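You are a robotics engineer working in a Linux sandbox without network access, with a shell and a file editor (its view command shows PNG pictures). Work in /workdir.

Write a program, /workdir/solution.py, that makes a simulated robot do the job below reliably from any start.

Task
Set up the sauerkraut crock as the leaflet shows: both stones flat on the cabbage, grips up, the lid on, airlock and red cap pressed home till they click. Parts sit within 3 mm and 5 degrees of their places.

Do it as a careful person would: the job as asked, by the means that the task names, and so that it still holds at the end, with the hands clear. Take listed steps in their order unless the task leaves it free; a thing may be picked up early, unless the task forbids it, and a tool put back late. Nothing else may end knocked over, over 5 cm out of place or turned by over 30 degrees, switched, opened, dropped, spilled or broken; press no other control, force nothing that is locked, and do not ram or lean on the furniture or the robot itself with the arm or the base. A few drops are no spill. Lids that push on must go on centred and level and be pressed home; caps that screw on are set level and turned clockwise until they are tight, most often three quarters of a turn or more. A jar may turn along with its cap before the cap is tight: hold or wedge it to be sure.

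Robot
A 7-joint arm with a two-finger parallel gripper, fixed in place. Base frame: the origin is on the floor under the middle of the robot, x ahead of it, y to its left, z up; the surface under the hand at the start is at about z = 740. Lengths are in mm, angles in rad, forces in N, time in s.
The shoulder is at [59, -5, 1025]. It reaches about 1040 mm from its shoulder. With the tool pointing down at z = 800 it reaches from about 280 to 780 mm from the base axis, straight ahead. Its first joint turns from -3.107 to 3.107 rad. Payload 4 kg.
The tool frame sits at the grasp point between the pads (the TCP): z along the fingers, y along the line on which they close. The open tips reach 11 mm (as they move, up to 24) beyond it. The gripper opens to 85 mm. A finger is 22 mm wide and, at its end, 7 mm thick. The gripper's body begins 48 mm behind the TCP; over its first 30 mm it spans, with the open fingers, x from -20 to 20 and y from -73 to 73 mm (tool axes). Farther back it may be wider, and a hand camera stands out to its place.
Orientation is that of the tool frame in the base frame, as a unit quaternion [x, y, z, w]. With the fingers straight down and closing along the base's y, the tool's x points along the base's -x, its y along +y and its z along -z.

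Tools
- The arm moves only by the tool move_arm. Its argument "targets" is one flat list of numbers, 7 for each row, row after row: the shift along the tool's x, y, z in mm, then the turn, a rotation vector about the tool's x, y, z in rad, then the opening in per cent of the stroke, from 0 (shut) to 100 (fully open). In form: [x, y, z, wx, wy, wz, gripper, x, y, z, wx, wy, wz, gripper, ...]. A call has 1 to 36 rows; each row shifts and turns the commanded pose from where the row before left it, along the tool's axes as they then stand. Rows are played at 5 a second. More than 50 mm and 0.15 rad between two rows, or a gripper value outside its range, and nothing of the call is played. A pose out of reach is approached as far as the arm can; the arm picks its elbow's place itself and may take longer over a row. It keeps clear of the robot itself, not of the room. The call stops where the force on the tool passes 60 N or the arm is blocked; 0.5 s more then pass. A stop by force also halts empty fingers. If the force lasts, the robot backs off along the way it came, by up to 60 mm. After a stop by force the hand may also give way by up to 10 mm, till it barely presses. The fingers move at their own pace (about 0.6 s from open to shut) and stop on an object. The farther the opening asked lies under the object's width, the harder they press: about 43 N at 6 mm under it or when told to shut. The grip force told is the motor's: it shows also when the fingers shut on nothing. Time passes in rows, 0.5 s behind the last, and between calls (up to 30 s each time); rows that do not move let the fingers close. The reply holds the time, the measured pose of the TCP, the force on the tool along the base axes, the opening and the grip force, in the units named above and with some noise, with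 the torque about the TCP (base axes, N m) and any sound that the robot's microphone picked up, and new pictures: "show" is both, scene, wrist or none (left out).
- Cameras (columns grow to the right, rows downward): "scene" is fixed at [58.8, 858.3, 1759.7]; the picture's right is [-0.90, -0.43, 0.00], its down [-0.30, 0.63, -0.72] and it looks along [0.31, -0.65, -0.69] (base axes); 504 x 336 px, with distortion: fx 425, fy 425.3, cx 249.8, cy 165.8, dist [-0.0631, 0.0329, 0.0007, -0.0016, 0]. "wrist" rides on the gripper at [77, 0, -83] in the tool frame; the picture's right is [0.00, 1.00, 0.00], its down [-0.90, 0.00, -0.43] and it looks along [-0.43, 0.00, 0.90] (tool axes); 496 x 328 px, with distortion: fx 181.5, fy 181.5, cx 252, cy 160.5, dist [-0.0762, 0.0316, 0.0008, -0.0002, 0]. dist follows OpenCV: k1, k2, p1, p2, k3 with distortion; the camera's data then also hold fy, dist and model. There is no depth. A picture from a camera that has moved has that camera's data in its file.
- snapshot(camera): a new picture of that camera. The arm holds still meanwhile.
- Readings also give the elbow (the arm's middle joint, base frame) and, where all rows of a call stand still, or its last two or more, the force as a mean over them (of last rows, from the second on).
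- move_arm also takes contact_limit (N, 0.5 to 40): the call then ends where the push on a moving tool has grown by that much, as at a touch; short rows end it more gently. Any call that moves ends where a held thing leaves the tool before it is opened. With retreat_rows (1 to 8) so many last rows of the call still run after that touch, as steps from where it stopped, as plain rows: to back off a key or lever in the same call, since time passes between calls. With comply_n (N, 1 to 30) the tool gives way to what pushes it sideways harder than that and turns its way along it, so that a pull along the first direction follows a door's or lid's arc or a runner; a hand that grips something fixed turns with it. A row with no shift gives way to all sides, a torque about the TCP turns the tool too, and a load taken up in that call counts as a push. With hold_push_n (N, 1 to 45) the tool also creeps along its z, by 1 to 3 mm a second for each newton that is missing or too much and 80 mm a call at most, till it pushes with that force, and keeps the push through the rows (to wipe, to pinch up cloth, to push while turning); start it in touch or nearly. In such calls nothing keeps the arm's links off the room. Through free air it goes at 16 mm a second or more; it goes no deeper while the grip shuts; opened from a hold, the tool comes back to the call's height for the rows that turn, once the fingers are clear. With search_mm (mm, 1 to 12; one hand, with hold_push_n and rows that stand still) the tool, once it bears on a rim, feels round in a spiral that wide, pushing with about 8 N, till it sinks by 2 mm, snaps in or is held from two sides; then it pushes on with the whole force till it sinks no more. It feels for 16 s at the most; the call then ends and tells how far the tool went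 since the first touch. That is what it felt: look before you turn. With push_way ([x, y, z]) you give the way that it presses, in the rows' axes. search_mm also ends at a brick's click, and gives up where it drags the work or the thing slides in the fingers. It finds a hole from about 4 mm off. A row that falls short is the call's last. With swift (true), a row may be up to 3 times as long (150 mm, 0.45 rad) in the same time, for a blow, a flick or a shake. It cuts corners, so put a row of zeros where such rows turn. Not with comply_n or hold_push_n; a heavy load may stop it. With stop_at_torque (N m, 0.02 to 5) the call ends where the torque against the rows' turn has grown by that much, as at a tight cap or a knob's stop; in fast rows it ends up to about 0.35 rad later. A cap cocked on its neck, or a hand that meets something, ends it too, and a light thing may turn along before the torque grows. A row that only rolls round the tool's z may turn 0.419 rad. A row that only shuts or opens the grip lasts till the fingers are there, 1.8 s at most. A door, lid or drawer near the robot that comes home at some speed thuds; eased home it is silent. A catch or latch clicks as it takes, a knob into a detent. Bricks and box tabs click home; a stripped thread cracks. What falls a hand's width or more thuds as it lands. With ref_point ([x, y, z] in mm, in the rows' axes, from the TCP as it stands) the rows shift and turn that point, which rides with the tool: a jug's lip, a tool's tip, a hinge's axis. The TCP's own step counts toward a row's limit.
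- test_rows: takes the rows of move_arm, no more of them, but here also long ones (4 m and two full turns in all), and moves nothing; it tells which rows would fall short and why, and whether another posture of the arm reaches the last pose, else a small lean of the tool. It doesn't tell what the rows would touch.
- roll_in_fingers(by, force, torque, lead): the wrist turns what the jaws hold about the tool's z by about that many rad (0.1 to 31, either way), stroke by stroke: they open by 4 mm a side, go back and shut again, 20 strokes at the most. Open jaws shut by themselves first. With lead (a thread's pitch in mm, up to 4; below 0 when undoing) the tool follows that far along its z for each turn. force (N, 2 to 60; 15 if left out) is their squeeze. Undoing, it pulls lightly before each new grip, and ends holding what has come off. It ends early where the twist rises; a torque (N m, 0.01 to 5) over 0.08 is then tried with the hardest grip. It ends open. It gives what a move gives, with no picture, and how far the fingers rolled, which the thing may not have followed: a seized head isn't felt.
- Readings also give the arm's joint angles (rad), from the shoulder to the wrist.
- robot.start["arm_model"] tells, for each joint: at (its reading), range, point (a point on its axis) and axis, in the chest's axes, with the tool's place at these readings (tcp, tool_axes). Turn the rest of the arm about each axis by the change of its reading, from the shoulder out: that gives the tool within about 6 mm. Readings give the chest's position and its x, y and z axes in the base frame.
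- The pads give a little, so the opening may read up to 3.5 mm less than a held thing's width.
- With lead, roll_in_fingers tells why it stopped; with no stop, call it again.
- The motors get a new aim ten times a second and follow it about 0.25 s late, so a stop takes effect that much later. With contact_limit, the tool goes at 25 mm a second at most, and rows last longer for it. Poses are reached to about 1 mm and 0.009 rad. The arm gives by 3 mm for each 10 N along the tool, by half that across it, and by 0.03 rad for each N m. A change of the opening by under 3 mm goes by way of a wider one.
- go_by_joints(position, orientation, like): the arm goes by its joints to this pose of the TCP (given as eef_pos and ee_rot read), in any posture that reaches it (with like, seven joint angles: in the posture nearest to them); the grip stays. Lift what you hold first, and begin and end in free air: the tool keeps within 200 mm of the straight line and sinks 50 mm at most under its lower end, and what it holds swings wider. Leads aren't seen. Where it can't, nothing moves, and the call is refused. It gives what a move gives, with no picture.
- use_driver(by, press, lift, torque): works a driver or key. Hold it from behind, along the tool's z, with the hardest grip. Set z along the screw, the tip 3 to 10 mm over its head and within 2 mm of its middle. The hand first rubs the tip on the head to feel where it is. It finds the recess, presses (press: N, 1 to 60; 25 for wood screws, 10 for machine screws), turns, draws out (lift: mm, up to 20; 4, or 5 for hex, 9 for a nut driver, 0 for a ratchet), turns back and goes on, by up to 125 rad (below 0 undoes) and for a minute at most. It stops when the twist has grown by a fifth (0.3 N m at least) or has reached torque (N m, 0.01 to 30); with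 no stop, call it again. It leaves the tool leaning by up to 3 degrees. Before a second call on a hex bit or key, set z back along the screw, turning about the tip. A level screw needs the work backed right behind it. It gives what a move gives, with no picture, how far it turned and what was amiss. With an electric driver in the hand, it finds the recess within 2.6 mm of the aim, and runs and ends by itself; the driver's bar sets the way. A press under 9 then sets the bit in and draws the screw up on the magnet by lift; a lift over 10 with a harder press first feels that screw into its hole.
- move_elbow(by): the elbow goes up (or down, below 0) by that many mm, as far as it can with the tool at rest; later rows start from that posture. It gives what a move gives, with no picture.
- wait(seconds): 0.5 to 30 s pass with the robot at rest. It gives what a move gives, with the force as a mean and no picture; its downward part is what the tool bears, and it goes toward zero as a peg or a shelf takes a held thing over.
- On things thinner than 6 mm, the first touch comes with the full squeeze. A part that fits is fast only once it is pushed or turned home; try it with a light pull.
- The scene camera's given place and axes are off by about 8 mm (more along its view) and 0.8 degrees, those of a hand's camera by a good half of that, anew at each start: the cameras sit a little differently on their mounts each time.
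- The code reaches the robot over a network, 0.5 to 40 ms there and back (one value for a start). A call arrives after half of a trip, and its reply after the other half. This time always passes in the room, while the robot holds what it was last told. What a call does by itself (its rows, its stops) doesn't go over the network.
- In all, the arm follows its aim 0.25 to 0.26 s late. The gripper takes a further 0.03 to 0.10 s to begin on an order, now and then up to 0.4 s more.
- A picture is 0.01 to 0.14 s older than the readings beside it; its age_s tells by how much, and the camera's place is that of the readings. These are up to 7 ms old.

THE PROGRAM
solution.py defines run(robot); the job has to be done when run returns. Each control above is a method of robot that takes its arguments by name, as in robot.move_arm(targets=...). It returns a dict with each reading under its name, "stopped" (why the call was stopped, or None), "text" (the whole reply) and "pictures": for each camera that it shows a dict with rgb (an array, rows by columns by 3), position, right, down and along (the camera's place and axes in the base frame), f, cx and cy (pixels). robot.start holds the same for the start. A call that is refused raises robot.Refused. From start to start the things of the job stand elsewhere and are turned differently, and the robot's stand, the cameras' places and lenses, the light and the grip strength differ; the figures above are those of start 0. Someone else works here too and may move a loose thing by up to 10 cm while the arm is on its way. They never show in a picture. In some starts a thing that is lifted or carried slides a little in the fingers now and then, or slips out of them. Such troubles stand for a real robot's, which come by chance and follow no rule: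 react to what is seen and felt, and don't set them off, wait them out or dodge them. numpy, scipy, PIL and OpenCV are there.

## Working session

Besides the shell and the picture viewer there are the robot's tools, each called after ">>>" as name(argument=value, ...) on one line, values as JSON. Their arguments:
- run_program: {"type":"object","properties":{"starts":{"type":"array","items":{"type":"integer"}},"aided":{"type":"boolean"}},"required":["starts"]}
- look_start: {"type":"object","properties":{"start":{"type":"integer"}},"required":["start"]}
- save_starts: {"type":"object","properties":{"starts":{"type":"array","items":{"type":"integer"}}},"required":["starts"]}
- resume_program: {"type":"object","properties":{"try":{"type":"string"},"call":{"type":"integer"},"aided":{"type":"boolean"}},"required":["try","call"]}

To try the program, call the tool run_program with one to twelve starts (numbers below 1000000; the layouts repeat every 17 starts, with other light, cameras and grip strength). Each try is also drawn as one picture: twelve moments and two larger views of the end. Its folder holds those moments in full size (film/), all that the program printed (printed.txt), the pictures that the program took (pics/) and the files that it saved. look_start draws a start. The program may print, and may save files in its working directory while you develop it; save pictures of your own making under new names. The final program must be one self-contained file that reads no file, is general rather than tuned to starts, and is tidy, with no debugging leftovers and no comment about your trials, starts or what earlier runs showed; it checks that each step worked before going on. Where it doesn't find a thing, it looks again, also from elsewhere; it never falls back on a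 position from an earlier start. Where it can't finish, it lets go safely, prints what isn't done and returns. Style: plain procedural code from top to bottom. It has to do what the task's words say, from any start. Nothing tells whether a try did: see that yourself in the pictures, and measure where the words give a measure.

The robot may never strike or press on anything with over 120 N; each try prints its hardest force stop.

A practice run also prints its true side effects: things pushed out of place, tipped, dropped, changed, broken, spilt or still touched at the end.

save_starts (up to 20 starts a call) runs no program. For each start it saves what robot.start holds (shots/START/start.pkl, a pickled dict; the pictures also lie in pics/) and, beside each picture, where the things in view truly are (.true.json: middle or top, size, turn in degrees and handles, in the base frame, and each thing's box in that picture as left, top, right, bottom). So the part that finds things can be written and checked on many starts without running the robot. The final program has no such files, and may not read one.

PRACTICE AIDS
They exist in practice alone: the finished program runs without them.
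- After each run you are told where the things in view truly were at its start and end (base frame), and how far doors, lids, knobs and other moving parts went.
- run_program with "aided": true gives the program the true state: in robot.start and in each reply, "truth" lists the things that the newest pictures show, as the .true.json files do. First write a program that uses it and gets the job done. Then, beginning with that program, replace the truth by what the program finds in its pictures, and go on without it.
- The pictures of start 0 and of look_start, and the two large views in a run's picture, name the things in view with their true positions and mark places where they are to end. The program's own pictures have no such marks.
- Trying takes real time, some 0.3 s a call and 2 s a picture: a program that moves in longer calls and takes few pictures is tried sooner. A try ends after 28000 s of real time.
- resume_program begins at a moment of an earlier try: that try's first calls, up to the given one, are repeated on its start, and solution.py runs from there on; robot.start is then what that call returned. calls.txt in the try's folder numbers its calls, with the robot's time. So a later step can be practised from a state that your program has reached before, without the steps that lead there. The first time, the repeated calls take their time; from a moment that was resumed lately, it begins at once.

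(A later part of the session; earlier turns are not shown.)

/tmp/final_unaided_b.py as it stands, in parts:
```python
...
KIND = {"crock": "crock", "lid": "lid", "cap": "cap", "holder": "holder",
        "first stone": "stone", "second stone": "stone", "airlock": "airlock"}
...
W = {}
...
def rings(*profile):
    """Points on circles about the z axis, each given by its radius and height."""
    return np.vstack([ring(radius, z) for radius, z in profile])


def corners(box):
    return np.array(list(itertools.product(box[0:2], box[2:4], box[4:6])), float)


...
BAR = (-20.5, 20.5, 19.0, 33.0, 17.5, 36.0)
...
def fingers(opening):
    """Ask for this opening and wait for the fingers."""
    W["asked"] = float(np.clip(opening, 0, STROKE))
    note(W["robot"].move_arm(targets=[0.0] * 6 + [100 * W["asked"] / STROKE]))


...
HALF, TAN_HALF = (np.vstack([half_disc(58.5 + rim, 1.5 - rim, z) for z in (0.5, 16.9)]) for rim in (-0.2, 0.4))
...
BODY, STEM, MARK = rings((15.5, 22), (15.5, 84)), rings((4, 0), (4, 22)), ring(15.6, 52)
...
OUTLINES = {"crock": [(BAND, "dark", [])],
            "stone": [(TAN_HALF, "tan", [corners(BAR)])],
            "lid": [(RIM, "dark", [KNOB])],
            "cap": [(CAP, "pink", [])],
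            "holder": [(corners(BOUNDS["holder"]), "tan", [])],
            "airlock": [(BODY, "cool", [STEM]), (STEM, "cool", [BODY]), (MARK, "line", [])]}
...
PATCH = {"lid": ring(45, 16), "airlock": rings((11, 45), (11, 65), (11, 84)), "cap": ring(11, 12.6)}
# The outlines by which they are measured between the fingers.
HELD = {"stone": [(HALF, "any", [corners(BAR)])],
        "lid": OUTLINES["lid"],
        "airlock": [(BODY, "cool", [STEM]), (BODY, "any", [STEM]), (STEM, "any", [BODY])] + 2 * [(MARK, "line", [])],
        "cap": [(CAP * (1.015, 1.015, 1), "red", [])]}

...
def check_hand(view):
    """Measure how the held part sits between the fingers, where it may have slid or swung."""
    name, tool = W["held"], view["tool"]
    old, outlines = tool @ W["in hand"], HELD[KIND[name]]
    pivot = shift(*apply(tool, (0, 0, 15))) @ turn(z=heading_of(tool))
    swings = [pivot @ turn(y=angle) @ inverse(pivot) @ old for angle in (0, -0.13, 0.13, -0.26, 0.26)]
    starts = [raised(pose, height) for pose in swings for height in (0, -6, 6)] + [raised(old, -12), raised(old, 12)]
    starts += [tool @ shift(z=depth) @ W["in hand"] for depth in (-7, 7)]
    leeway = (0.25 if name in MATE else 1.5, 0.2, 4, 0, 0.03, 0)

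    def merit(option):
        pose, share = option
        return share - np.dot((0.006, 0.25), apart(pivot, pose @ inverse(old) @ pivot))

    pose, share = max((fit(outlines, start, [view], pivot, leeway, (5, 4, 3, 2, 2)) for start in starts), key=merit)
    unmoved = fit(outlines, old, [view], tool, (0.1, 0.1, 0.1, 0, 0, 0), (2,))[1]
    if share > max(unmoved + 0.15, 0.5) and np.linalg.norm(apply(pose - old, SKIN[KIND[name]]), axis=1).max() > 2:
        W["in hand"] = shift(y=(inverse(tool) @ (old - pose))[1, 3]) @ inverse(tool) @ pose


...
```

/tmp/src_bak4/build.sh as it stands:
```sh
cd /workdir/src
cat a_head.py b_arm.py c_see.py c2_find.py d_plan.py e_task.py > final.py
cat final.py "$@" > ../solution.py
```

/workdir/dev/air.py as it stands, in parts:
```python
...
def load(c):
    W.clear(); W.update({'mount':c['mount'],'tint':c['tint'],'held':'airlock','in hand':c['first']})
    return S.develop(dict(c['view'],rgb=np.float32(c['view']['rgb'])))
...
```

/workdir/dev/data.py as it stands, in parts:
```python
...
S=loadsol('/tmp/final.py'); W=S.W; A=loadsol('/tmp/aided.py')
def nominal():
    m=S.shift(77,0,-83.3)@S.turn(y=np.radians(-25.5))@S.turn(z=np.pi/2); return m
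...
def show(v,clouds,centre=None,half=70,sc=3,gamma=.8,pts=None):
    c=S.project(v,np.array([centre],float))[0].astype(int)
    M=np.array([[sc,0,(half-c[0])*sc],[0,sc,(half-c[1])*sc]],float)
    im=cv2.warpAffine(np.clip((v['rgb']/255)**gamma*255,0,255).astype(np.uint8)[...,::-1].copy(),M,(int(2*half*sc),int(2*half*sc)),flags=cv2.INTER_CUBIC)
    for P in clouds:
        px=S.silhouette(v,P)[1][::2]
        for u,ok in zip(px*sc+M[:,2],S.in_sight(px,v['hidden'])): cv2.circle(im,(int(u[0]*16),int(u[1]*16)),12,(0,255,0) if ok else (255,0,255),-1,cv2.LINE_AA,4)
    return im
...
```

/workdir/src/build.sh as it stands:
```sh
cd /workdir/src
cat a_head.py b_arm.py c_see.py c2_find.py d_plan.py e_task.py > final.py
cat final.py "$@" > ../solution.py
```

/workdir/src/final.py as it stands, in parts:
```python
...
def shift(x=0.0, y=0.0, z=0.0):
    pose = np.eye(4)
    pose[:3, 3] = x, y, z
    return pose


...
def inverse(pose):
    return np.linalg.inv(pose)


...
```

```bash
cd /workdir && cp -r src /tmp/src_b && python - <<'EOF'
p='src/c2_find.py'
s=open(p).read()
old='''# The outlines by which they are measured between the fingers.
HELD = {"stone": [(HALF, "any", [corners(BAR)])],
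        "lid": OUTLINES["lid"],
        "airlock": [(BODY, "cool", [STEM]), (BODY, "any", [STEM]), (STEM, "any", [BODY])] + 2 * [(MARK, "line", [])],
'''
new='''# The outlines by which they are measured between the fingers, where the airlock's bevels show.
NEAR_BODY, NEAR_STEM = rings((13.7, 21.5), (16, 24), (16, 84)), rings((2.8, -0.8), (4.5, 2.5), (4.5, 22))
HELD = {"stone": [(HALF, "any", [corners(BAR)])],
        "lid": OUTLINES["lid"],
        "airlock": [(NEAR_BODY, "any", [NEAR_STEM]), (MARK, "line", [])] + 2 * [(NEAR_STEM, "any", [NEAR_BODY])],
'''
assert old in s
s=s.replace(old,new)
old='''    name, tool = W["held"], view["tool"]
    old, outlines = tool @ W["in hand"], HELD[KIND[name]]
'''
new='''    name, tool = W["held"], view["tool"]
    # The airlock stands in front of the fingers, so they hide none of it.
    view = dict(view, hidden=view["hidden"] & (name != "airlock"))
    old, outlines = tool @ W["in hand"], HELD[KIND[name]]
'''
assert old in s
s=s.replace(old,new)
open(p,'w').write(s)
EOF
sh src/build.sh && awk 'length>120' solution.py | wc -l && diff /tmp/final_unaided_b.py solution.py; cp solution.py /tmp/final_unaided_c.py; head -30 dev/air.py
```

```text
0
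773c773,774
< # The outlines by which they are measured between the fingers.
---
> # The outlines by which they are measured between the fingers, where the airlock's bevels show.
> NEAR_BODY, NEAR_STEM = rings((13.7, 21.5), (16, 24), (16, 84)), rings((2.8, -0.8), (4.5, 2.5), (4.5, 22))
776c777
<         "airlock": [(BODY, "cool", [STEM]), (BODY, "any", [STEM]), (STEM, "any", [BODY])] + 2 * [(MARK, "line", [])],
---
>         "airlock": [(NEAR_BODY, "any", [NEAR_STEM]), (MARK, "line", [])] + 2 * [(NEAR_STEM, "any", [NEAR_BODY])],
1016a1018,1019
>     # The airlock stands in front of the fingers, so they hide none of it.
>     view = dict(view, hidden=view["hidden"] & (name != "airlock"))
import os; os.environ['NOBUILD']='1'
from data import *
C=pickle.load(open('/tmp/air.pkl','rb'))
def load(c):
    W.clear(); W.update({'mount':c['mount'],'tint':c['tint'],'held':'airlock','in hand':c['first']})
    return S.develop(dict(c['view'],rgb=np.float32(c['view']['rgb'])))
def truth(c):
    tool=c['view']['tool']; p=tool@c['first']; H=S.turn(z=S.heading_of(tool))
    if c['tilt']>10:
        p=S.shift(*p[:3,3])@H@S.turn(y=np.radians(c['tilt'])*c.get('sign',SIGN))@S.inverse(H)@S.shift(*-p[:3,3])@p
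    return S.shift(*(c['centre']-S.middle('airlock',p)))@p
SIGN=-1
if __name__=='__main__':
    T=[]
    for tag in sys.argv[1:]:
        c=[c for c in C if c['tag']==tag][0]; v=load(c); p=truth(c); S.check_hand(v); q=v['tool']@W['in hand']
        print(tag,c['tilt'],S.inverse(v['tool'])@np.r_[c['centre'],1],S.middle('airlock',c['first']))
        for pose in (p,q): T.append(show(v,[S.apply(pose,x) for x in (S.BODY,S.STEM,S.MARK)],S.middle('airlock',p),75,3)[:,100:350])
    cv2.imwrite('/workdir/viz/air.png',np.hstack(T))
```

>>> run_program(starts=[4000,4001,4002,4003,4004,4005,4006,4007,4008,4009,4010,4011])

```text
start 4000: the program ran to its end; ended at 411 s after 188 calls; force stops 0; side effects: none; picture: runs/051_start4000/film.png
truly, at the start (base frame, mm): stoneware crock middle [664.0, -126.0, 804.0], turned -6.0 degrees; weighting stone middle [457.0, 213.0, 758.0], turned -105.0 degrees; weighting stone middle [463.0, -259.0, 758.0], turned 115.0 degrees; crock lid middle [668.0, 69.0, 758.0], turned -1.0 degrees; airlock middle [776.0, 217.0, 756.0], turned -142.0 degrees; red airlock cap middle [800.0, -117.0, 746.0], turned 145.0 degrees
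truly, at the end (base frame, mm): stoneware crock middle [664.0, -126.0, 804.0], turned -6.0 degrees; crock lid middle [663.0, -125.0, 879.0], turned -16.0 degrees; airlock middle [663.0, -125.0, 917.0], turned 10.0 degrees; red airlock cap middle [663.0, -125.0, 956.0], turned 160.0 degrees; airlock holder middle [655.0, 276.0, 756.0], turned -75.0 degrees
The crock is set up.

start 4001: the program ran to its end; ended at 332 s after 163 calls; force stops 0; side effects: none; picture: runs/051_start4001/film.png
truly, at the start (base frame, mm): stoneware crock middle [664.0, -145.0, 804.0], turned 158.0 degrees; weighting stone middle [435.0, -43.0, 758.0], turned -164.0 degrees; weighting stone middle [743.0, -357.0, 758.0], turned 66.0 degrees; crock lid middle [701.0, 89.0, 758.0], turned -86.0 degrees; airlock middle [527.0, 206.0, 756.0], turned 131.0 degrees; red airlock cap middle [472.0, -296.0, 746.0], turned -1.0 degrees; airlock holder middle [565.0, 144.0, 756.0], turned -93.0 degrees
truly, at the end (base frame, mm): stoneware crock middle [664.0, -145.0, 804.0], turned 158.0 degrees; crock lid middle [662.0, -144.0, 879.0], turned -116.0 degrees; airlock middle [662.0, -144.0, 917.0], turned -13.0 degrees; red airlock cap middle [662.0, -144.0, 956.0], turned -18.0 degrees; airlock holder middle [565.0, 144.0, 756.0], turned -93.0 degrees
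The crock is set up.

start 4002: the program ran to its end; ended at 382 s after 194 calls; force stops 0; side effects: none; picture: runs/051_start4002/film.png
truly, at the start (base frame, mm): stoneware crock middle [708.0, -128.0, 804.0], turned -119.0 degrees; weighting stone middle [458.0, -43.0, 758.0], turned 47.0 degrees; weighting stone middle [524.0, -242.0, 758.0], turned 129.0 degrees; crock lid middle [525.0, 134.0, 758.0], turned -18.0 degrees; airlock middle [797.0, 192.0, 756.0], turned 113.0 degrees; red airlock cap middle [769.0, -323.0, 746.0], turned 55.0 degrees
truly, at the end (base frame, mm): stoneware crock middle [708.0, -128.0, 804.0], turned -119.0 degrees; crock lid middle [708.0, -129.0, 879.0], turned -17.0 degrees; airlock middle [708.0, -129.0, 917.0], turned 149.0 degrees; red airlock cap middle [708.0, -129.0, 956.0], turned 69.0 degrees; airlock holder middle [687.0, 164.0, 756.0], turned -55.0 degrees
The crock is set up.

start 4003: the program ran to its end; ended at 346 s after 172 calls; force stops 0; side effects: none; picture: runs/051_start4003/film.png
truly, at the start (base frame, mm): stoneware crock middle [538.0, 478.0, 804.0], turned -44.0 degrees; weighting stone middle [352.0, 426.0, 758.0], turned 132.0 degrees; weighting stone middle [675.0, 246.0, 758.0], turned 29.0 degrees; crock lid middle [494.0, 716.0, 758.0], turned -44.0 degrees; airlock middle [353.0, 637.0, 756.0], turned -144.0 degrees; red airlock cap middle [696.0, 519.0, 746.0], turned -110.0 degrees; airlock holder middle [315.0, 603.0, 756.0], turned -54.0 degrees
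truly, at the end (base frame, mm): stoneware crock middle [538.0, 478.0, 804.0], turned -44.0 degrees; crock lid middle [538.0, 477.0, 879.0], turned -31.0 degrees; airlock middle [538.0, 477.0, 917.0], turned 33.0 degrees; red airlock cap middle [538.0, 477.0, 956.0], turned -111.0 degrees; airlock holder middle [314.0, 603.0, 756.0], turned -53.0 degrees
The crock is set up.

start 4004: the program ran to its end; ended at 461 s after 241 calls; force stops 0; side effects: none; picture: runs/051_start4004/film.png
truly, at the start (base frame, mm): stoneware crock middle [584.0, -77.0, 804.0], turned 100.0 degrees; weighting stone middle [754.0, 100.0, 758.0], turned -31.0 degrees; weighting stone middle [756.0, -200.0, 758.0], turned 56.0 degrees; crock lid middle [764.0, 322.0, 758.0], turned -22.0 degrees; airlock middle [505.0, 308.0, 756.0], turned -179.0 degrees; red airlock cap middle [586.0, -221.0, 746.0], turned -61.0 degrees
truly, at the end (base frame, mm): stoneware crock middle [584.0, -77.0, 804.0], turned 100.0 degrees; crock lid middle [584.0, -75.0, 879.0], turned -77.0 degrees; airlock middle [584.0, -75.0, 917.0], turned -143.0 degrees; red airlock cap middle [584.0, -75.0, 956.0], turned -31.0 degrees
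The crock is set up.

start 4005: the program ran to its end; ended at 286 s after 141 calls; force stops 0; side effects: none; picture: runs/051_start4005/film.png
truly, at the start (base frame, mm): stoneware crock middle [608.0, 65.0, 804.0], turned 87.0 degrees; weighting stone middle [482.0, 240.0, 758.0], turned -165.0 degrees; weighting stone middle [693.0, -189.0, 758.0], turned 14.0 degrees; crock lid middle [676.0, 251.0, 758.0], turned 11.0 degrees; airlock middle [505.0, 527.0, 756.0], turned -83.0 degrees; red airlock cap middle [521.0, -82.0, 746.0], turned -76.0 degrees; airlock holder middle [550.0, 445.0, 756.0], turned -90.0 degrees
truly, at the end (base frame, mm): stoneware crock middle [608.0, 65.0, 804.0], turned 87.0 degrees; crock lid middle [607.0, 64.0, 879.0], turned -1.0 degrees; airlock middle [607.0, 64.0, 917.0], turned 179.0 degrees; red airlock cap middle [607.0, 64.0, 956.0], turned -1.0 degrees; airlock holder middle [550.0, 445.0, 756.0], turned -90.0 degrees
The crock is set up.

start 4006: the program ran to its end; ended at 354 s after 169 calls; force stops 0; side effects: none; picture: runs/051_start4006/film.png
truly, at the start (base frame, mm): stoneware crock middle [560.0, 288.0, 804.0], turned -129.0 degrees; weighting stone middle [338.0, 409.0, 758.0], turned -118.0 degrees; weighting stone middle [723.0, 433.0, 758.0], turned 109.0 degrees; crock lid middle [467.0, 593.0, 758.0], turned 52.0 degrees; airlock middle [226.0, 686.0, 756.0], turned 108.0 degrees; red airlock cap middle [578.0, 466.0, 746.0], turned 148.0 degrees
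truly, at the end (base frame, mm): stoneware crock middle [560.0, 288.0, 804.0], turned -129.0 degrees; crock lid middle [560.0, 287.0, 879.0], turned 23.0 degrees; airlock middle [560.0, 287.0, 917.0], turned -178.0 degrees; red airlock cap middle [560.0, 287.0, 956.0], turned 133.0 degrees
The crock is set up.

start 4007: the program ran to its end; ended at 371 s after 194 calls; force stops 0; side effects: none; picture: runs/051_start4007/film.png
truly, at the start (base frame, mm): stoneware crock middle [538.0, 418.0, 804.0], turned 152.0 degrees; weighting stone middle [367.0, 493.0, 758.0], turned -149.0 degrees; weighting stone middle [609.0, 243.0, 758.0], turned -129.0 degrees; crock lid middle [511.0, 678.0, 758.0], turned -42.0 degrees; airlock middle [234.0, 488.0, 756.0], turned 34.0 degrees; red airlock cap middle [710.0, 373.0, 746.0], turned -73.0 degrees; airlock holder middle [228.0, 592.0, 756.0], turned -50.0 degrees
truly, at the end (base frame, mm): stoneware crock middle [538.0, 418.0, 804.0], turned 152.0 degrees; crock lid middle [539.0, 418.0, 879.0], turned -58.0 degrees; airlock middle [539.0, 418.0, 917.0], turned -9.0 degrees; red airlock cap middle [539.0, 418.0, 956.0], turned -59.0 degrees; airlock holder middle [228.0, 592.0, 756.0], turned -50.0 degrees
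The crock is set up.

start 4008: the program ran to its end; ended at 290 s after 138 calls; force stops 0; side effects: none; picture: runs/051_start4008/film.png
truly, at the start (base frame, mm): stoneware crock middle [186.0, 613.0, 804.0], turned -174.0 degrees; weighting stone middle [80.0, 398.0, 758.0], turned 51.0 degrees; weighting stone middle [365.0, 495.0, 758.0], turned 162.0 degrees; crock lid middle [-66.0, 709.0, 758.0], turned -81.0 degrees; airlock middle [68.0, 540.0, 756.0], turned 1.0 degrees; red airlock cap middle [395.0, 746.0, 746.0], turned 6.0 degrees
truly, at the end (base frame, mm): stoneware crock middle [186.0, 613.0, 804.0], turned -174.0 degrees; crock lid middle [185.0, 612.0, 879.0], turned -141.0 degrees; airlock middle [185.0, 612.0, 917.0], turned -119.0 degrees; red airlock cap middle [185.0, 612.0, 956.0], turned 21.0 degrees
The crock is set up.

start 4009: the program ran to its end; ended at 304 s after 140 calls; force stops 0; side effects: none; picture: runs/051_start4009/film.png
truly, at the start (base frame, mm): stoneware crock middle [625.0, -84.0, 804.0], turned 99.0 degrees; weighting stone middle [574.0, 115.0, 758.0], turned 2.0 degrees; weighting stone middle [493.0, -309.0, 758.0], turned 98.0 degrees; crock lid middle [743.0, 193.0, 758.0], turned -90.0 degrees; airlock middle [725.0, 364.0, 756.0], turned 97.0 degrees; red airlock cap middle [744.0, 70.0, 746.0], turned -109.0 degrees
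truly, at the end (base frame, mm): stoneware crock middle [625.0, -84.0, 804.0], turned 99.0 degrees; crock lid middle [623.0, -84.0, 879.0], turned -121.0 degrees; airlock middle [623.0, -84.0, 917.0], turned -168.0 degrees; red airlock cap middle [623.0, -84.0, 956.0], turned -123.0 degrees
The crock is set up.

start 4010: the program ran to its end; ended at 270 s after 126 calls; force stops 0; side effects: none; picture: runs/051_start4010/film.png
truly, at the start (base frame, mm): stoneware crock middle [521.0, 307.0, 804.0], turned -42.0 degrees; weighting stone middle [411.0, 509.0, 758.0], turned 131.0 degrees; weighting stone middle [701.0, 194.0, 758.0], turned -12.0 degrees; crock lid middle [557.0, 574.0, 758.0], turned -36.0 degrees; airlock middle [298.0, 463.0, 756.0], turned -62.0 degrees; red airlock cap middle [732.0, 328.0, 746.0], turned -153.0 degrees
truly, at the end (base frame, mm): stoneware crock middle [521.0, 307.0, 804.0], turned -42.0 degrees; crock lid middle [521.0, 308.0, 879.0], turned -50.0 degrees; airlock middle [521.0, 308.0, 917.0], turned 44.0 degrees; red airlock cap middle [521.0, 308.0, 956.0], turned -153.0 degrees
The crock is set up.

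start 4011: the program ran to its end; ended at 324 s after 154 calls; force stops 0; side effects: none; picture: runs/051_start4011/film.png
truly, at the start (base frame, mm): stoneware crock middle [473.0, -172.0, 804.0], turned 72.0 degrees; weighting stone middle [664.0, -190.0, 758.0], turned -72.0 degrees; weighting stone middle [643.0, -420.0, 758.0], turned 132.0 degrees; crock lid middle [698.0, 54.0, 758.0], turned -93.0 degrees; airlock middle [664.0, 211.0, 756.0], turned -4.0 degrees; red airlock cap middle [815.0, -166.0, 746.0], turned 45.0 degrees
truly, at the end (base frame, mm): stoneware crock middle [473.0, -172.0, 804.0], turned 72.0 degrees; crock lid middle [472.0, -171.0, 879.0], turned -123.0 degrees; airlock middle [472.0, -171.0, 917.0], turned -13.0 degrees; red airlock cap middle [472.0, -171.0, 956.0], turned 45.0 degrees; airlock holder middle [600.0, 195.0, 756.0], turned -90.0 degrees
The crock is set up.
```

```bash
cd /workdir && cat dev/openpic.py | head -50; NOBUILD=1 python dev/openpic.py 051; cmp solution.py /tmp/final_unaided_c.py && echo same; ls runs/051_start4000
```

```text
# last picture of the open crock in each unaided try, and the pictures taken over the crock
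import json,glob,os,sys,numpy as np,cv2
LAY={0:(656,-176)}
for s,c in {1000:[625,-84],1001:[521,307],1002:[473,-172],1003:[408,-87],1004:[626,-247],1005:[703,-37],1006:[656,-176],1007:[662,-17],1008:[664,-126],1009:[664,-145],1010:[708,-128],1011:[538,478],1012:[584,-77],1013:[608,65],1014:[560,288],1015:[538,418],1016:[186,613]}.items(): LAY[s%17]=c
T=[]
for d in sorted(glob.glob('/workdir/runs/%s_start*'%sys.argv[1])):
    s=int(d.split('start')[-1]); cx,cy=LAY[s%17]
    J=sorted(glob.glob(d+'/pics/*_wrist.json')); C=[json.load(open(j)) for j in J]; P=[np.array(c['position']) for c in C]
    def code(k):
        near=np.hypot(P[k][0]-cx,P[k][1]-cy)<110
        return '%d%s%.0f'%(k,'C' if near else 'S' if C[k]['along'][2]>-0.5 else '_',P[k][2])
    k=max(k for k in range(8,len(P)) if np.linalg.norm(P[k]-P[k-1])<6 and np.hypot(P[k][0]-cx,P[k][1]-cy)<110 and P[k][2]<1065)
    j,c,p=J[k],C[k],P[k]; n=int(os.path.basename(j)[:3])
    print(s,'open k',k,'call~',n-k-3,'|',' '.join(map(code,range(7,len(P)))))
    R=np.array([c['right'],c['down'],c['along']]); l=R@(np.array([cx,cy,840])-p); u=l[:2]/l[2]*c['f']+(c['cx'],c['cy']); h=c['f']*85/l[2]
    t=cv2.warpAffine(cv2.imread(j[:-4]+'png'),np.array([[120/h,0,120-u[0]*120/h],[0,120/h,120-u[1]*120/h]]),(240,240),flags=cv2.INTER_CUBIC)
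    t=(255*(t/255)**0.8).astype(np.uint8); cv2.putText(t,str(s),(3,14),0,0.5,(0,0,255),1); T.append(t)
while len(T)%4: T.append(T[0]*0)
cv2.imwrite('/workdir/viz/open_%s.png'%sys.argv[1],np.vstack([np.hstack(T[i:i+4]) for i in range(0,len(T),4)]))
4000 open k 19 call~ 73 | 7_939 8_869 9C1028 10C1058 11_938 12_869 13_938 14_937 15_869 16C1026 17C1058 18C1058 19C1058 20_952 21_883 22C1064 23C1087 24_949 25_878 26_1087 27_948 28_880 29_1087 30_951 31_881 32_925 33_1088 34_950 35_879 36_1088 37_950 38_880 39S986 40C1150 41_926 42_856 43C1101 44C1152 45_1170
4001 open k 20 call~ 81 | 7_953 8_881 9C1040 10C1058 11_938 12_937 13_868 14_1052 15_937 16_868 17C1025 18C1058 19C1058 20C1057 21_951 22_880 23C1060 24C1087 25_919 26_849 27_894 28_1088 29_950 30_880 31S985 32C1150 33_926 34_858 35C1103 36C1153 37_1171
4002 open k 22 call~ 105 | 7_939 8_868 9_1058 10_936 11_869 12C1026 13C1058 14_938 15_868 16C1027 17C1058 18C1015 19C1026 20C1058 21C1058 22C1058 23_945 24_876 25C1056 26C1087 27_940 28_869 29_917 30_1087 31_949 32_879 33S984 34C1151 35_942 36_871 37C1117 38C1152 39_1169
4003 open k 16 call~ 77 | 7_954 8_882 9C1040 10C1059 11_939 12_868 13C1027 14C1059 15C1058 16C1058 17_968 18_896 19C1076 20C1086 21_932 22_864 23_909 24_1087 25_948 26_879 27S983 28C1150 29_942 30_872 31C1116 32C1153 33_1172
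4004 open k 17 call~ 82 | 7_938 8_870 9C1029 10C1059 11_950 12_883 13C1040 14C1059 15C1058 16C1057 17C1058 18_960 19_890 20C1071 21C1088 22_951 23_879 24S969 25S971 26S971 27S971 28_923 29_925 30_922 31_922 32_1089 33_949 34_881 35S969 36C1150 37_926 38_856 39C1101 40C1152 41C1170
4005 open k 16 call~ 69 | 7_938 8_869 9C1030 10C1059 11_937 12_869 13C1027 14C1058 15C1058 16C1058 17_952 18_881 19C1062 20C1088 21_949 22_879 23S985 24C1149 25_926 26_857 27C1101 28C1154 29_1172
4006 open k 16 call~ 72 | 7_938 8_869 9C1028 10C1058 11_962 12_892 13C1050 14C1058 15C1058 16C1058 17_952 18_881 19C1062 20C1087 21_938 22_868 23_914 24_1087 25_950 26_879 27_1086 28_950 29_880 30S968 31C1149 32_934 33_863 34C1107 35C1153 36C1170
4007 open k 23 call~ 101 | 7_937 8_868 9_939 10_937 11_867 12C1024 13C1058 14_938 15_869 16_938 17_939 18_870 19C1028 20C1028 21C1058 22C1058 23C1058 24_961 25_890 26C1074 27C1087 28_950 29_881 30_1088 31_952 32_880 33S970 34C1149 35_935 36_860 37C1105 38C1108 39C1152 40_1172
4008 open k 16 call~ 56 | 7_938 8_868 9C1027 10C1058 11_938 12_868 13C1026 14C1057 15C1057 16C1057 17_951 18_881 19C1061 20C1088 21_920 22_850 23_896 24_1088 25_950 26_880 27S971 28C1149 29_941 30_872 31C1116 32C1153 33_1170
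4009 open k 16 call~ 54 | 7_937 8_868 9C1024 10C1058 11_937 12_868 13C1026 14C1058 15C1058 16C1058 17_951 18_881 19C1061 20C1088 21_939 22_869 23_913 24_1088 25_950 26_881 27S986 28C1149 29_934 30_862 31C1106 32C1152 33C1170
4010 open k 16 call~ 59 | 7_938 8_869 9C1027 10C1058 11_938 12_868 13C1026 14C1058 15C1058 16C1058 17_951 18_882 19C1062 20C1086 21_951 22_880 23S970 24C1149 25_933 26_862 27C1107 28C1114 29C1153 30C1169
4011 open k 16 call~ 66 | 7_937 8_867 9C1025 10C1058 11_954 12_884 13C1040 14C1058 15C1057 16C1058 17_951 18_881 19C1062 20C1087 21_932 22_863 23_909 24_1088 25_950 26_880 27S986 28C1150 29_940 30_872 31C1118 32C1153 33_1172
same
calls.txt
film
film.png
pics
printed.txt
solution.py
```

View /workdir/viz/open_051.png

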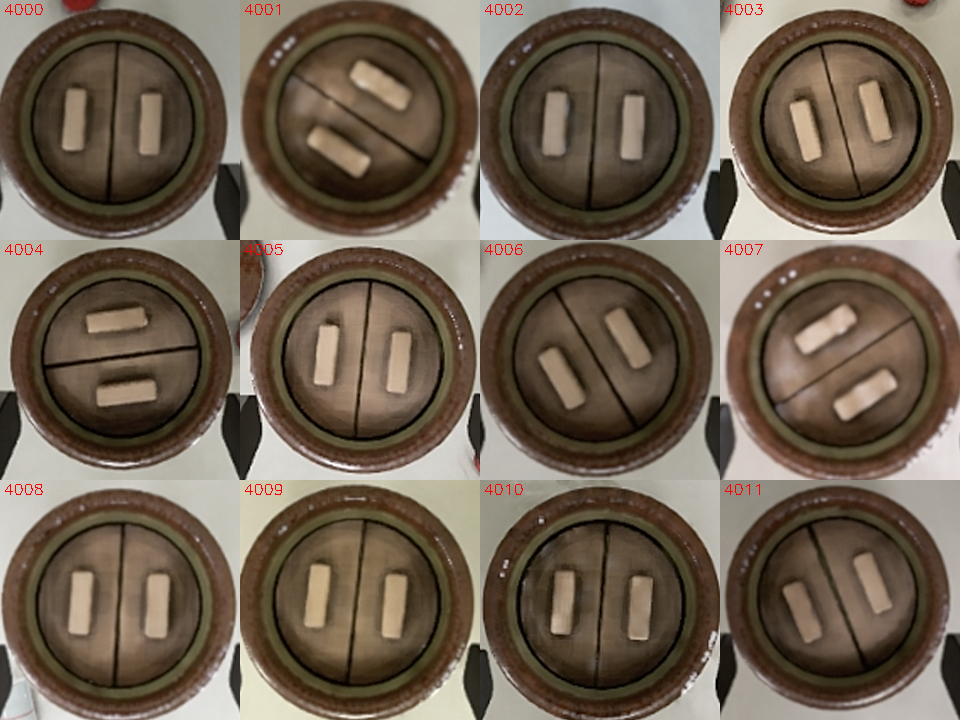

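```bash
cd /workdir && cat dev/strip.py; NOBUILD=1 python dev/strip.py a4004 4004:22:35; NOBUILD=1 python dev/strip.py a4000 4000:24:39; cat dev/calls.py | head -20; sed -n 100,185p runs/051_start4004/calls.txt | cut -c1-170
```

```text
import sys,glob,json,os,cv2,numpy as np
rows=[]
for spec in sys.argv[2:]:
    run,a,b=spec.split(':'); J=sorted(glob.glob('/workdir/runs/*_start%s/pics/*_wrist.json'%run)); J=[j for j in J if j.split('/')[-3]==J[0].split('/')[-3]]
    T=[]
    for k in range(int(a),int(b)+1):
        im=cv2.imread(J[k][:-4]+'png')[:, 68:428]; t=cv2.resize((255*(im/255)**0.85).astype(np.uint8),(180,164),interpolation=cv2.INTER_AREA)
        cv2.putText(t,'%s k%d #%s z%.0f'%(run,k,os.path.basename(J[k])[:3],json.load(open(J[k]))['position'][2]),(2,11),0,0.38,(0,0,255),1); T.append(t)
    while len(T)%8: T.append(T[0]*0)
    rows+=[np.hstack(T[i:i+8]) for i in range(0,len(T),8)]
cv2.imwrite('/workdir/viz/%s.png'%sys.argv[1],np.vstack(rows))
import os; os.environ['NOBUILD']='1'
from data import *
L=log(sys.argv[1])['log']
for i,e in enumerate(L,1):
    if int(sys.argv[2])<=i<=int(sys.argv[3]): print(i,e['time_s'],'/'.join(e['stack'][:4]),np.array(e['eef_pos']),'op',e['opening'],'F',np.array(e['wrist_force']),'PIC'*bool(e.get('pictures')),str(e['stopped'] or '')[:30])
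100 195.9 s move_arm
101 197.4 s move_arm
102 198.7 s wait
103 200.2 s move_arm
104 201.1 s move_arm
105 201.9 s move_arm
106 203.1 s move_arm
107 210.9 s move_arm
108 212.4 s move_arm
109 213.2 s move_arm
110 214.2 s move_arm
111 217.5 s move_arm
112 218.3 s move_arm
113 219.4 s move_arm
114 220.9 s move_arm
115 222.1 s wait
116 230.2 s move_arm
117 231.3 s move_arm
118 232.6 s wait
119 233.3 s move_arm
120 234.7 s move_arm
121 236.0 s wait
122 236.9 s move_arm
123 237.8 s move_arm
124 241.6 s move_arm
125 242.8 s move_arm
126 244.1 s move_arm
127 245.1 s move_arm
128 245.8 s move_arm
129 247.3 s move_arm
130 248.5 s wait
131 249.5 s move_arm
132 250.4 s move_arm
133 253.9 s move_arm
134 255.0 s move_arm
135 256.3 s move_arm
136 257.2 s move_arm
137 257.9 s move_arm
138 259.4 s move_arm
139 263.1 s move_arm
140 264.3 s move_arm
141 265.6 s move_arm
142 266.8 s wait
143 267.7 s move_arm
144 268.4 s move_arm
145 269.9 s move_arm
146 273.2 s move_arm
147 274.4 s move_arm
148 275.7 s move_arm
149 284.1 s move_arm
150 289.1 s move_arm
151 290.3 s wait
152 291.0 s move_arm
153 291.8 s move_arm
154 292.9 s move_arm
155 294.1 s move_arm
156 295.7 s move_arm
157 297.0 s wait
158 298.5 s move_arm
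159 299.2 s move_arm
160 300.0 s move_arm
161 301.2 s wait
162 302.5 s move_arm
163 303.5 s move_arm
164 305.0 s move_arm
165 306.2 s wait
166 307.8 s move_arm
167 308.5 s move_arm
168 309.3 s move_arm
169 310.6 s move_arm
170 311.7 s move_arm
171 313.3 s move_arm
172 321.4 s move_arm
173 327.6 s move_arm
174 328.3 s move_arm
175 329.0 s move_arm
176 330.2 s move_arm
177 331.3 s move_arm
178 332.8 s move_arm
179 337.3 s move_arm
180 338.3 s move_arm
181 339.2 s move_arm
182 340.7 s move_arm
183 342.0 s wait
184 350.1 s move_arm
185 351.3 s wait
```

View /workdir/viz/a4004.png

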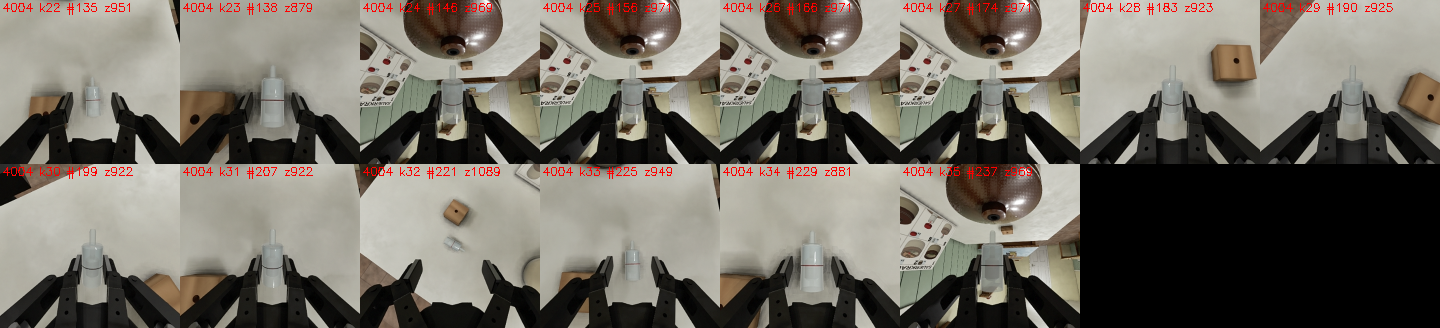

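View /workdir/viz/a4000.png

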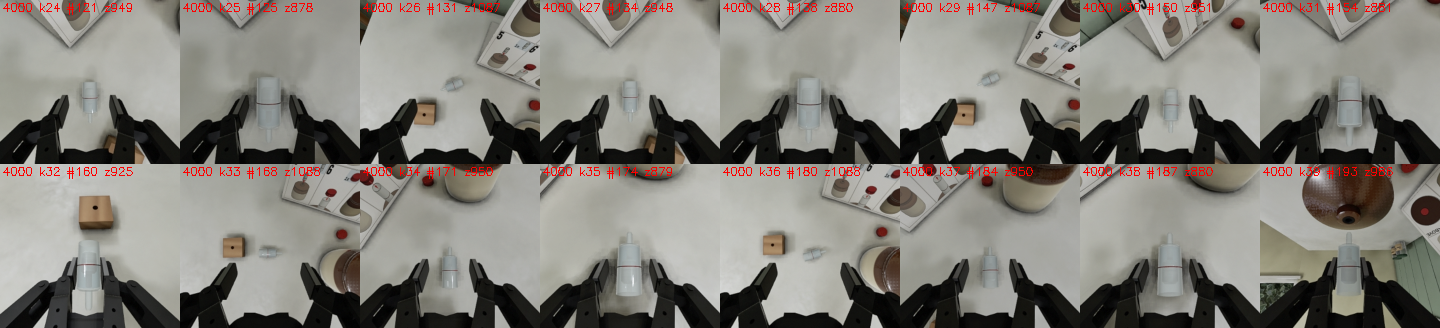

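```bash
cd /workdir && cat dev/probe_hand.py; ls runs/051_start4004/pics | sed -n 44,80p | tr '\n' ' '; python - <<'EOF'
import cv2,numpy as np,glob
J=sorted(glob.glob('/workdir/runs/051_start4004/pics/*_wrist.png'))
T=[cv2.resize(cv2.imread(J[k])[60:300,170:330],None,fx=2.4,fy=2.4,interpolation=cv2.INTER_CUBIC) for k in (24,27,28,35)]
cv2.imwrite('/workdir/viz/z.png',np.hstack(T))
EOF
```

```text
import numpy as np
from scipy.spatial.transform import Rotation
def run(robot):
    s = robot.start
    print(s["text"][:300].replace("\n", " | "))
    shut = s["grip_force"] > 10
    r = robot.move_arm(targets=[0] * 6 + [0 if shut else min(100, s["opening"] / 0.85)], show="both")
    R = Rotation.from_quat(r["ee_rot"]).as_matrix()
    for t in r["truth"]:
        if t["name"] == "airlock":
            print("tcp", r["eef_pos"], "lean", round(np.degrees(np.arccos(-R[2, 2]))), "op", r["opening"], "centre", t["centre"], "in tool", (R.T @ (np.array(t["centre"]) - r["eef_pos"])).round(1), "tilt", t["tilt"])
116_wrist.png 130_wrist.json 130_wrist.png 135_wrist.json 135_wrist.png 138_wrist.json 138_wrist.png 146_wrist.json 146_wrist.png 156_wrist.json 156_wrist.png 166_wrist.json 166_wrist.png 174_wrist.json 174_wrist.png 183_wrist.json 183_wrist.png 190_wrist.json 190_wrist.png 199_wrist.json 199_wrist.png 207_wrist.json 207_wrist.png 221_wrist.json 221_wrist.png 225_wrist.json 225_wrist.png 229_wrist.json 229_wrist.png 237_wrist.json 237_wrist.png 250_wrist.json 250_wrist.png 254_wrist.json 254_wrist.png 258_wrist.json 258_wrist.png 
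```

View /workdir/viz/z.png

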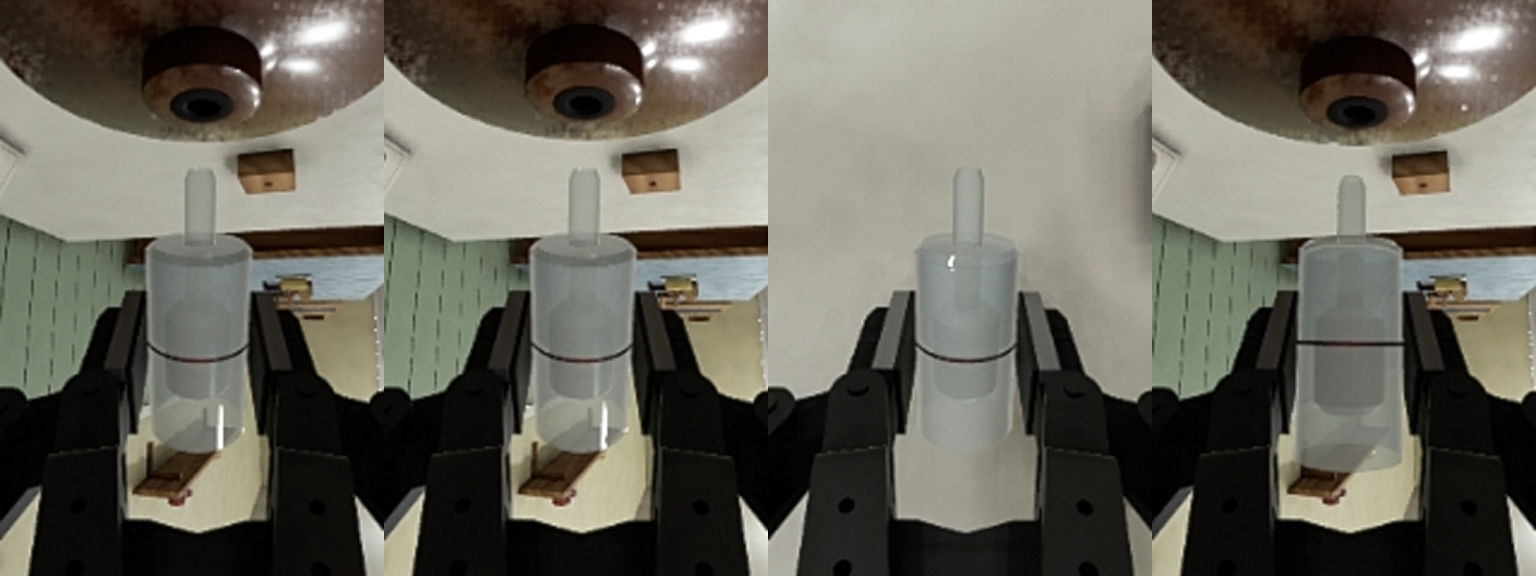

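```bash
cd /workdir && cp dev/probe_hand.py solution.py
```

```text
(no output)
```

>>> resume_program(try="051_start4004", call=119, aided=true)

```text
start 4004: the program ran to its end; ended at 234 s after 1 calls; force stops 0; side effects: kraut airlock is still touched; picture: runs/052_start4004/film.png
truly, at the start (base frame, mm): stoneware crock middle [584.0, -77.0, 804.0], turned 100.0 degrees; weighting stone middle [754.0, 100.0, 758.0], turned -31.0 degrees; weighting stone middle [756.0, -200.0, 758.0], turned 56.0 degrees; crock lid middle [764.0, 322.0, 758.0], turned -22.0 degrees; airlock middle [505.0, 308.0, 756.0], turned -179.0 degrees; red airlock cap middle [586.0, -221.0, 746.0], turned -61.0 degrees
truly, at the end (base frame, mm): stoneware crock middle [584.0, -77.0, 804.0], turned 100.0 degrees; crock lid middle [584.0, -75.0, 879.0], turned -77.0 degrees; airlock middle [586.0, -69.0, 960.0], turned 162.0 degrees; leaflet middle [987.0, 25.0, 873.0], turned -91.0 degrees
time_s: 233.3 | eef_pos: [582.9, -83.0, 977.8] | ee_rot: [-0.549, 0.713, 0.268, 0.346] | wrist_force: [0.4, -0.9, -1.2] | mean force: [-0.05, 0.03, -0.24] | moment: [-0.01, 0.04, 0.0] | opening: 32.0 | grip_force: 28.9 | joint angles: [-0.716, 0.775, -0.201, 1.34, -0.724, 1.415, -1.019] | elbow: [278.8, -195.2, 1325.
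tcp [582.9, -83.0, 977.8] lean 52 op 32.0 centre [586.0, -69.0, 960.0] in tool [ 5.2  0.5 22.3] tilt 28
```

```bash
cd /workdir && sh src/build.sh && cmp solution.py /tmp/final_unaided_c.py && echo restored
```

```text
restored
```

```bash
cd /workdir && cat dev/cache_air.py; cat dev/air3.py; sed -n 1,60p dev/data.py; nproc
```

```text
# cache of upright in-hand pictures of the airlock: (tag, view, mount, first belief, true centre, true tilt)
import os; os.environ['NOBUILD']='1'
from data import *
RUNS=sorted(r.split('/')[-2] for r in glob.glob('/workdir/runs/0[2-9][0-9]_*/log.pkl') if r.split('/')[-2][:3] in ('022','023','025','026','027','029','031'))
out=[]
for run in RUNS:
    L=log(run); first=None
    for i,e in enumerate(L['log'],1):
        n=e['state']['held']
        if not n: first=None
        elif first is None: first=e['state']['inhand']
        if not(e.get('pictures') and n=='airlock' and e.get('truth') and e['opening']>8 and e['stack'][1:3]==['hover','line_up']): continue
        v=restore(L,i); P=[t for t in e['truth'] if t['name']=='airlock']
        if not P: continue
        v={k:v[k] for k in ('tool','opening','rgb','lens','dist')}; v['rgb']=np.uint8(v['rgb'])
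        out.append(dict(tag=run[9:]+':%d'%i,view=v,mount=W['mount'],tint=W['tint'],first=first,centre=np.array(P[0]['centre'],float),tilt=P[0]['tilt']))
pickle.dump(out,open('/tmp/air.pkl','wb')); print(len(out))
import os; os.environ['V']='RIDGE'
from air2 import *
B2=S.rings((13,22),(15.4,24.5),(15.4,84)); S2=S.rings((2.3,0),(4,3),(4,22))
acc={}; T=[]
for c in C:
    if c['tilt']>2: continue
    v=load(c); v['hidden']=v['hidden']&False; p=truth(c)
    if np.linalg.norm(S.middle('airlock',v['tool']@c['first'])-c['centre'])<1.2: p=v['tool']@c['first']
    eye=(v['tool']@W['mount'])[:3,3]
    for nm,o in (('body any',(B2,'any',[S2])),('body cool',(B2,'cool',[S2])),('body light',(B2,'light',[S2])),('stem',(S2,'any',[B2])),('mark',(S.MARK,'line',[]))):
        pts,px,nr,off,cnt=S.edge_points(v,o,p,3); loc=S.apply(S.inverse(p),pts); mm=off*np.linalg.norm(pts-eye,axis=1)/181.5
        for l,m,n in zip(loc,mm,nr):
            z=l[2]; part='end' if abs(n[1])>0.8 else 'side' if abs(n[0])>0.8 else 'corner'
            acc.setdefault((nm,part,int(z//15*15)),[]).append(m)
    if len(T)<6 and c['tag'][-1] in '0369': T.append(show(v,[S.apply(p,x) for x in (B2,S2)],S.middle('airlock',p),75,3)[:,100:350])
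for k in sorted(acc):
    a=np.array(acc[k])
    if len(a)>60: print(k,len(a),'q25/50/75',np.round(np.percentile(a,(25,50,75)),2).tolist())
cv2.imwrite('/workdir/viz/air.png',np.hstack(T))
import sys,glob,pickle,numpy as np,cv2,json
sys.path.insert(0,'/workdir/dev')
from mont import mont
from fake import loadsol
np.set_printoptions(precision=1,suppress=True,linewidth=200)
def log(run): return pickle.load(open(f'/workdir/runs/{run}/log.pkl','rb'))
def pics(run): return [e for e in log(run)['log'] if e.get('pictures') and 'wrist' in e['pictures']]
SURVEYS=[f'015_start{s}' for s in (0,1,4,5,6,7,8,9,10,11,12,13)]+[f'016_start{s}' for s in (14,15,16)]+['013_start2','013_start3']
def bgr(e): return np.ascontiguousarray(e['pictures']['wrist']['rgb'][...,::-1])
import os,subprocess
subprocess.run('sh /workdir/src/build.sh shim_log.py shim_truth.py; cp /workdir/solution.py /tmp/aided.py; cp /workdir/src/final.py /tmp/final.py',shell=True) if not os.environ.get('NOBUILD') else 0
S=loadsol('/tmp/final.py'); W=S.W; A=loadsol('/tmp/aided.py')
def nominal():
    m=S.shift(77,0,-83.3)@S.turn(y=np.radians(-25.5))@S.turn(z=np.pi/2); return m
def view(e):
    W['clicks']=0; S.note(e); v=S.make_view(e['pictures']['wrist']); v['e']=e; return v
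def begin(run,n=None):
    P=pics(run); W.clear(); W.update(mount=nominal(),tint=np.ones(3),things={},held=None,done=set(),seated=set(),leaflet=np.zeros((0,3)))
    sc=log(run)['start']['pictures']['scene']; W['bearing']=S.polar(sc['position']+sc['along']*(740-sc['position'][2])/sc['along'][2])[0]
    V=[view(e) for e in P if 'survey' in e['stack']]
    ok=S.calibrate(V)
    return V,P
def mounterr():
    d=S.inverse(nominal())@W['mount']; return np.r_[d[:3,3],np.degrees(S.rotvec(d))]
def show(v,clouds,centre=None,half=70,sc=3,gamma=.8,pts=None):
    c=S.project(v,np.array([centre],float))[0].astype(int)
    M=np.array([[sc,0,(half-c[0])*sc],[0,sc,(half-c[1])*sc]],float)
    im=cv2.warpAffine(np.clip((v['rgb']/255)**gamma*255,0,255).astype(np.uint8)[...,::-1].copy(),M,(int(2*half*sc),int(2*half*sc)),flags=cv2.INTER_CUBIC)
    for P in clouds:
        px=S.silhouette(v,P)[1][::2]
        for u,ok in zip(px*sc+M[:,2],S.in_sight(px,v['hidden'])): cv2.circle(im,(int(u[0]*16),int(u[1]*16)),12,(0,255,0) if ok else (255,0,255),-1,cv2.LINE_AA,4)
    return im
NEW=[f'017_start{s}' for s in range(17,26)]
def restore(L,i):
    """state as it was when call i (1-based) was made; returns the view"""
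    e=L['log'][i-1]; st=e['state']; W.clear()
    W.update({'mount':st['mount'],'tint':st['tint'],'things':dict(st['things']),'held':st['held'],'in hand':st['inhand'],'done':set(st['done']),'seated':set(st['done']),'width':0,'leaflet':L['leaflet'],'table':L['table'],'split':st['split'],'split unsure':bool(st['moved']),'asked':st['asked']})
    return view(e) if e.get('pictures') else None
def truepose(e,n,near):
    P=[A.true_pose(n,t,near) for t in e['truth'] if t['name']==A.TRUE[S.KIND[n]]]
    return min(P,key=lambda p:np.linalg.norm(S.middle(n,p)-S.middle(n,near))) if P else None
2
```

```bash
cd /workdir && cp src/final.py /tmp/final.py && cat > dev/air4.py <<'EOF'
import os; os.environ['NOBUILD']='1'
from data import *
def views(run):
    J=sorted(glob.glob(f'/workdir/runs/{run}/pics/*_wrist.json')); V=[]
    for j in J:
        c=json.load(open(j)); cam=np.eye(4); cam[:3,:3]=np.array([c['right'],c['down'],c['along']]).T; cam[:3,3]=c['position']
        V.append((c,cam,cv2.imread(j[:-4]+'png')[...,::-1]))
    return V
def setup(run):
    V=views(run); W.clear(); W.update(mount=nominal(),tint=np.ones(3),things={},held=None,seated=set(),leaflet=np.zeros((0,3)))
    st=json.load(open(sorted(glob.glob(f'/workdir/runs/{run}/pics/*_wrist.json'))[0]))
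    return V
if __name__=='__main__':
    V=setup('051_start4004')
    print(V[0][0].keys()); print([ (np.round(v[0]['position']).tolist()) for v in V[:8]])
    print(V[24][0])
    from scipy.spatial.transform import Rotation
    tool=S.shift(582.9,-83.0,977.8); tool[:3,:3]=Rotation.from_quat([-0.549, 0.713, 0.268, 0.346]).as_matrix()
    np.set_printoptions(precision=3); print(S.inverse(tool)@V[24][1]); print(nominal())
EOF
cd dev && python air4.py
```

```text
dict_keys(['position', 'right', 'down', 'along', 'f', 'cx', 'cy', 'fy', 'dist', 'model', 'age_s'])
[[408.0, -201.0, 1105.0], [533.0, -77.0, 1169.0], [503.0, 183.0, 1170.0], [671.0, 121.0, 1174.0], [671.0, -97.0, 1174.0], [602.0, -298.0, 1172.0], [424.0, -315.0, 1171.0], [820.0, 58.0, 938.0]]
{'position': [555.3, -192.5, 969.1], 'right': [-0.9675, 0.2528, 0.0021], 'down': [0.0573, 0.2112, 0.9757], 'along': [0.2463, 0.9442, -0.2189], 'f': 181.5, 'cx': 252.0, 'cy': 160.5, 'fy': 181.5, 'dist': [-0.0762, 0.0316, 0.0008, -0.0002, 0], 'model': 'radial', 'age_s': 0.044}
[[  0.001  -0.903  -0.43   76.56 ]
 [  1.      0.001   0.002  -1.199]
 [ -0.001  -0.43    0.903 -83.455]
 [  0.      0.      0.      1.   ]]
[[  0.     -0.903  -0.431  77.   ]
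 [  1.      0.      0.      0.   ]
 [  0.     -0.431   0.903 -83.3  ]
 [  0.      0.      0.      1.   ]]
```

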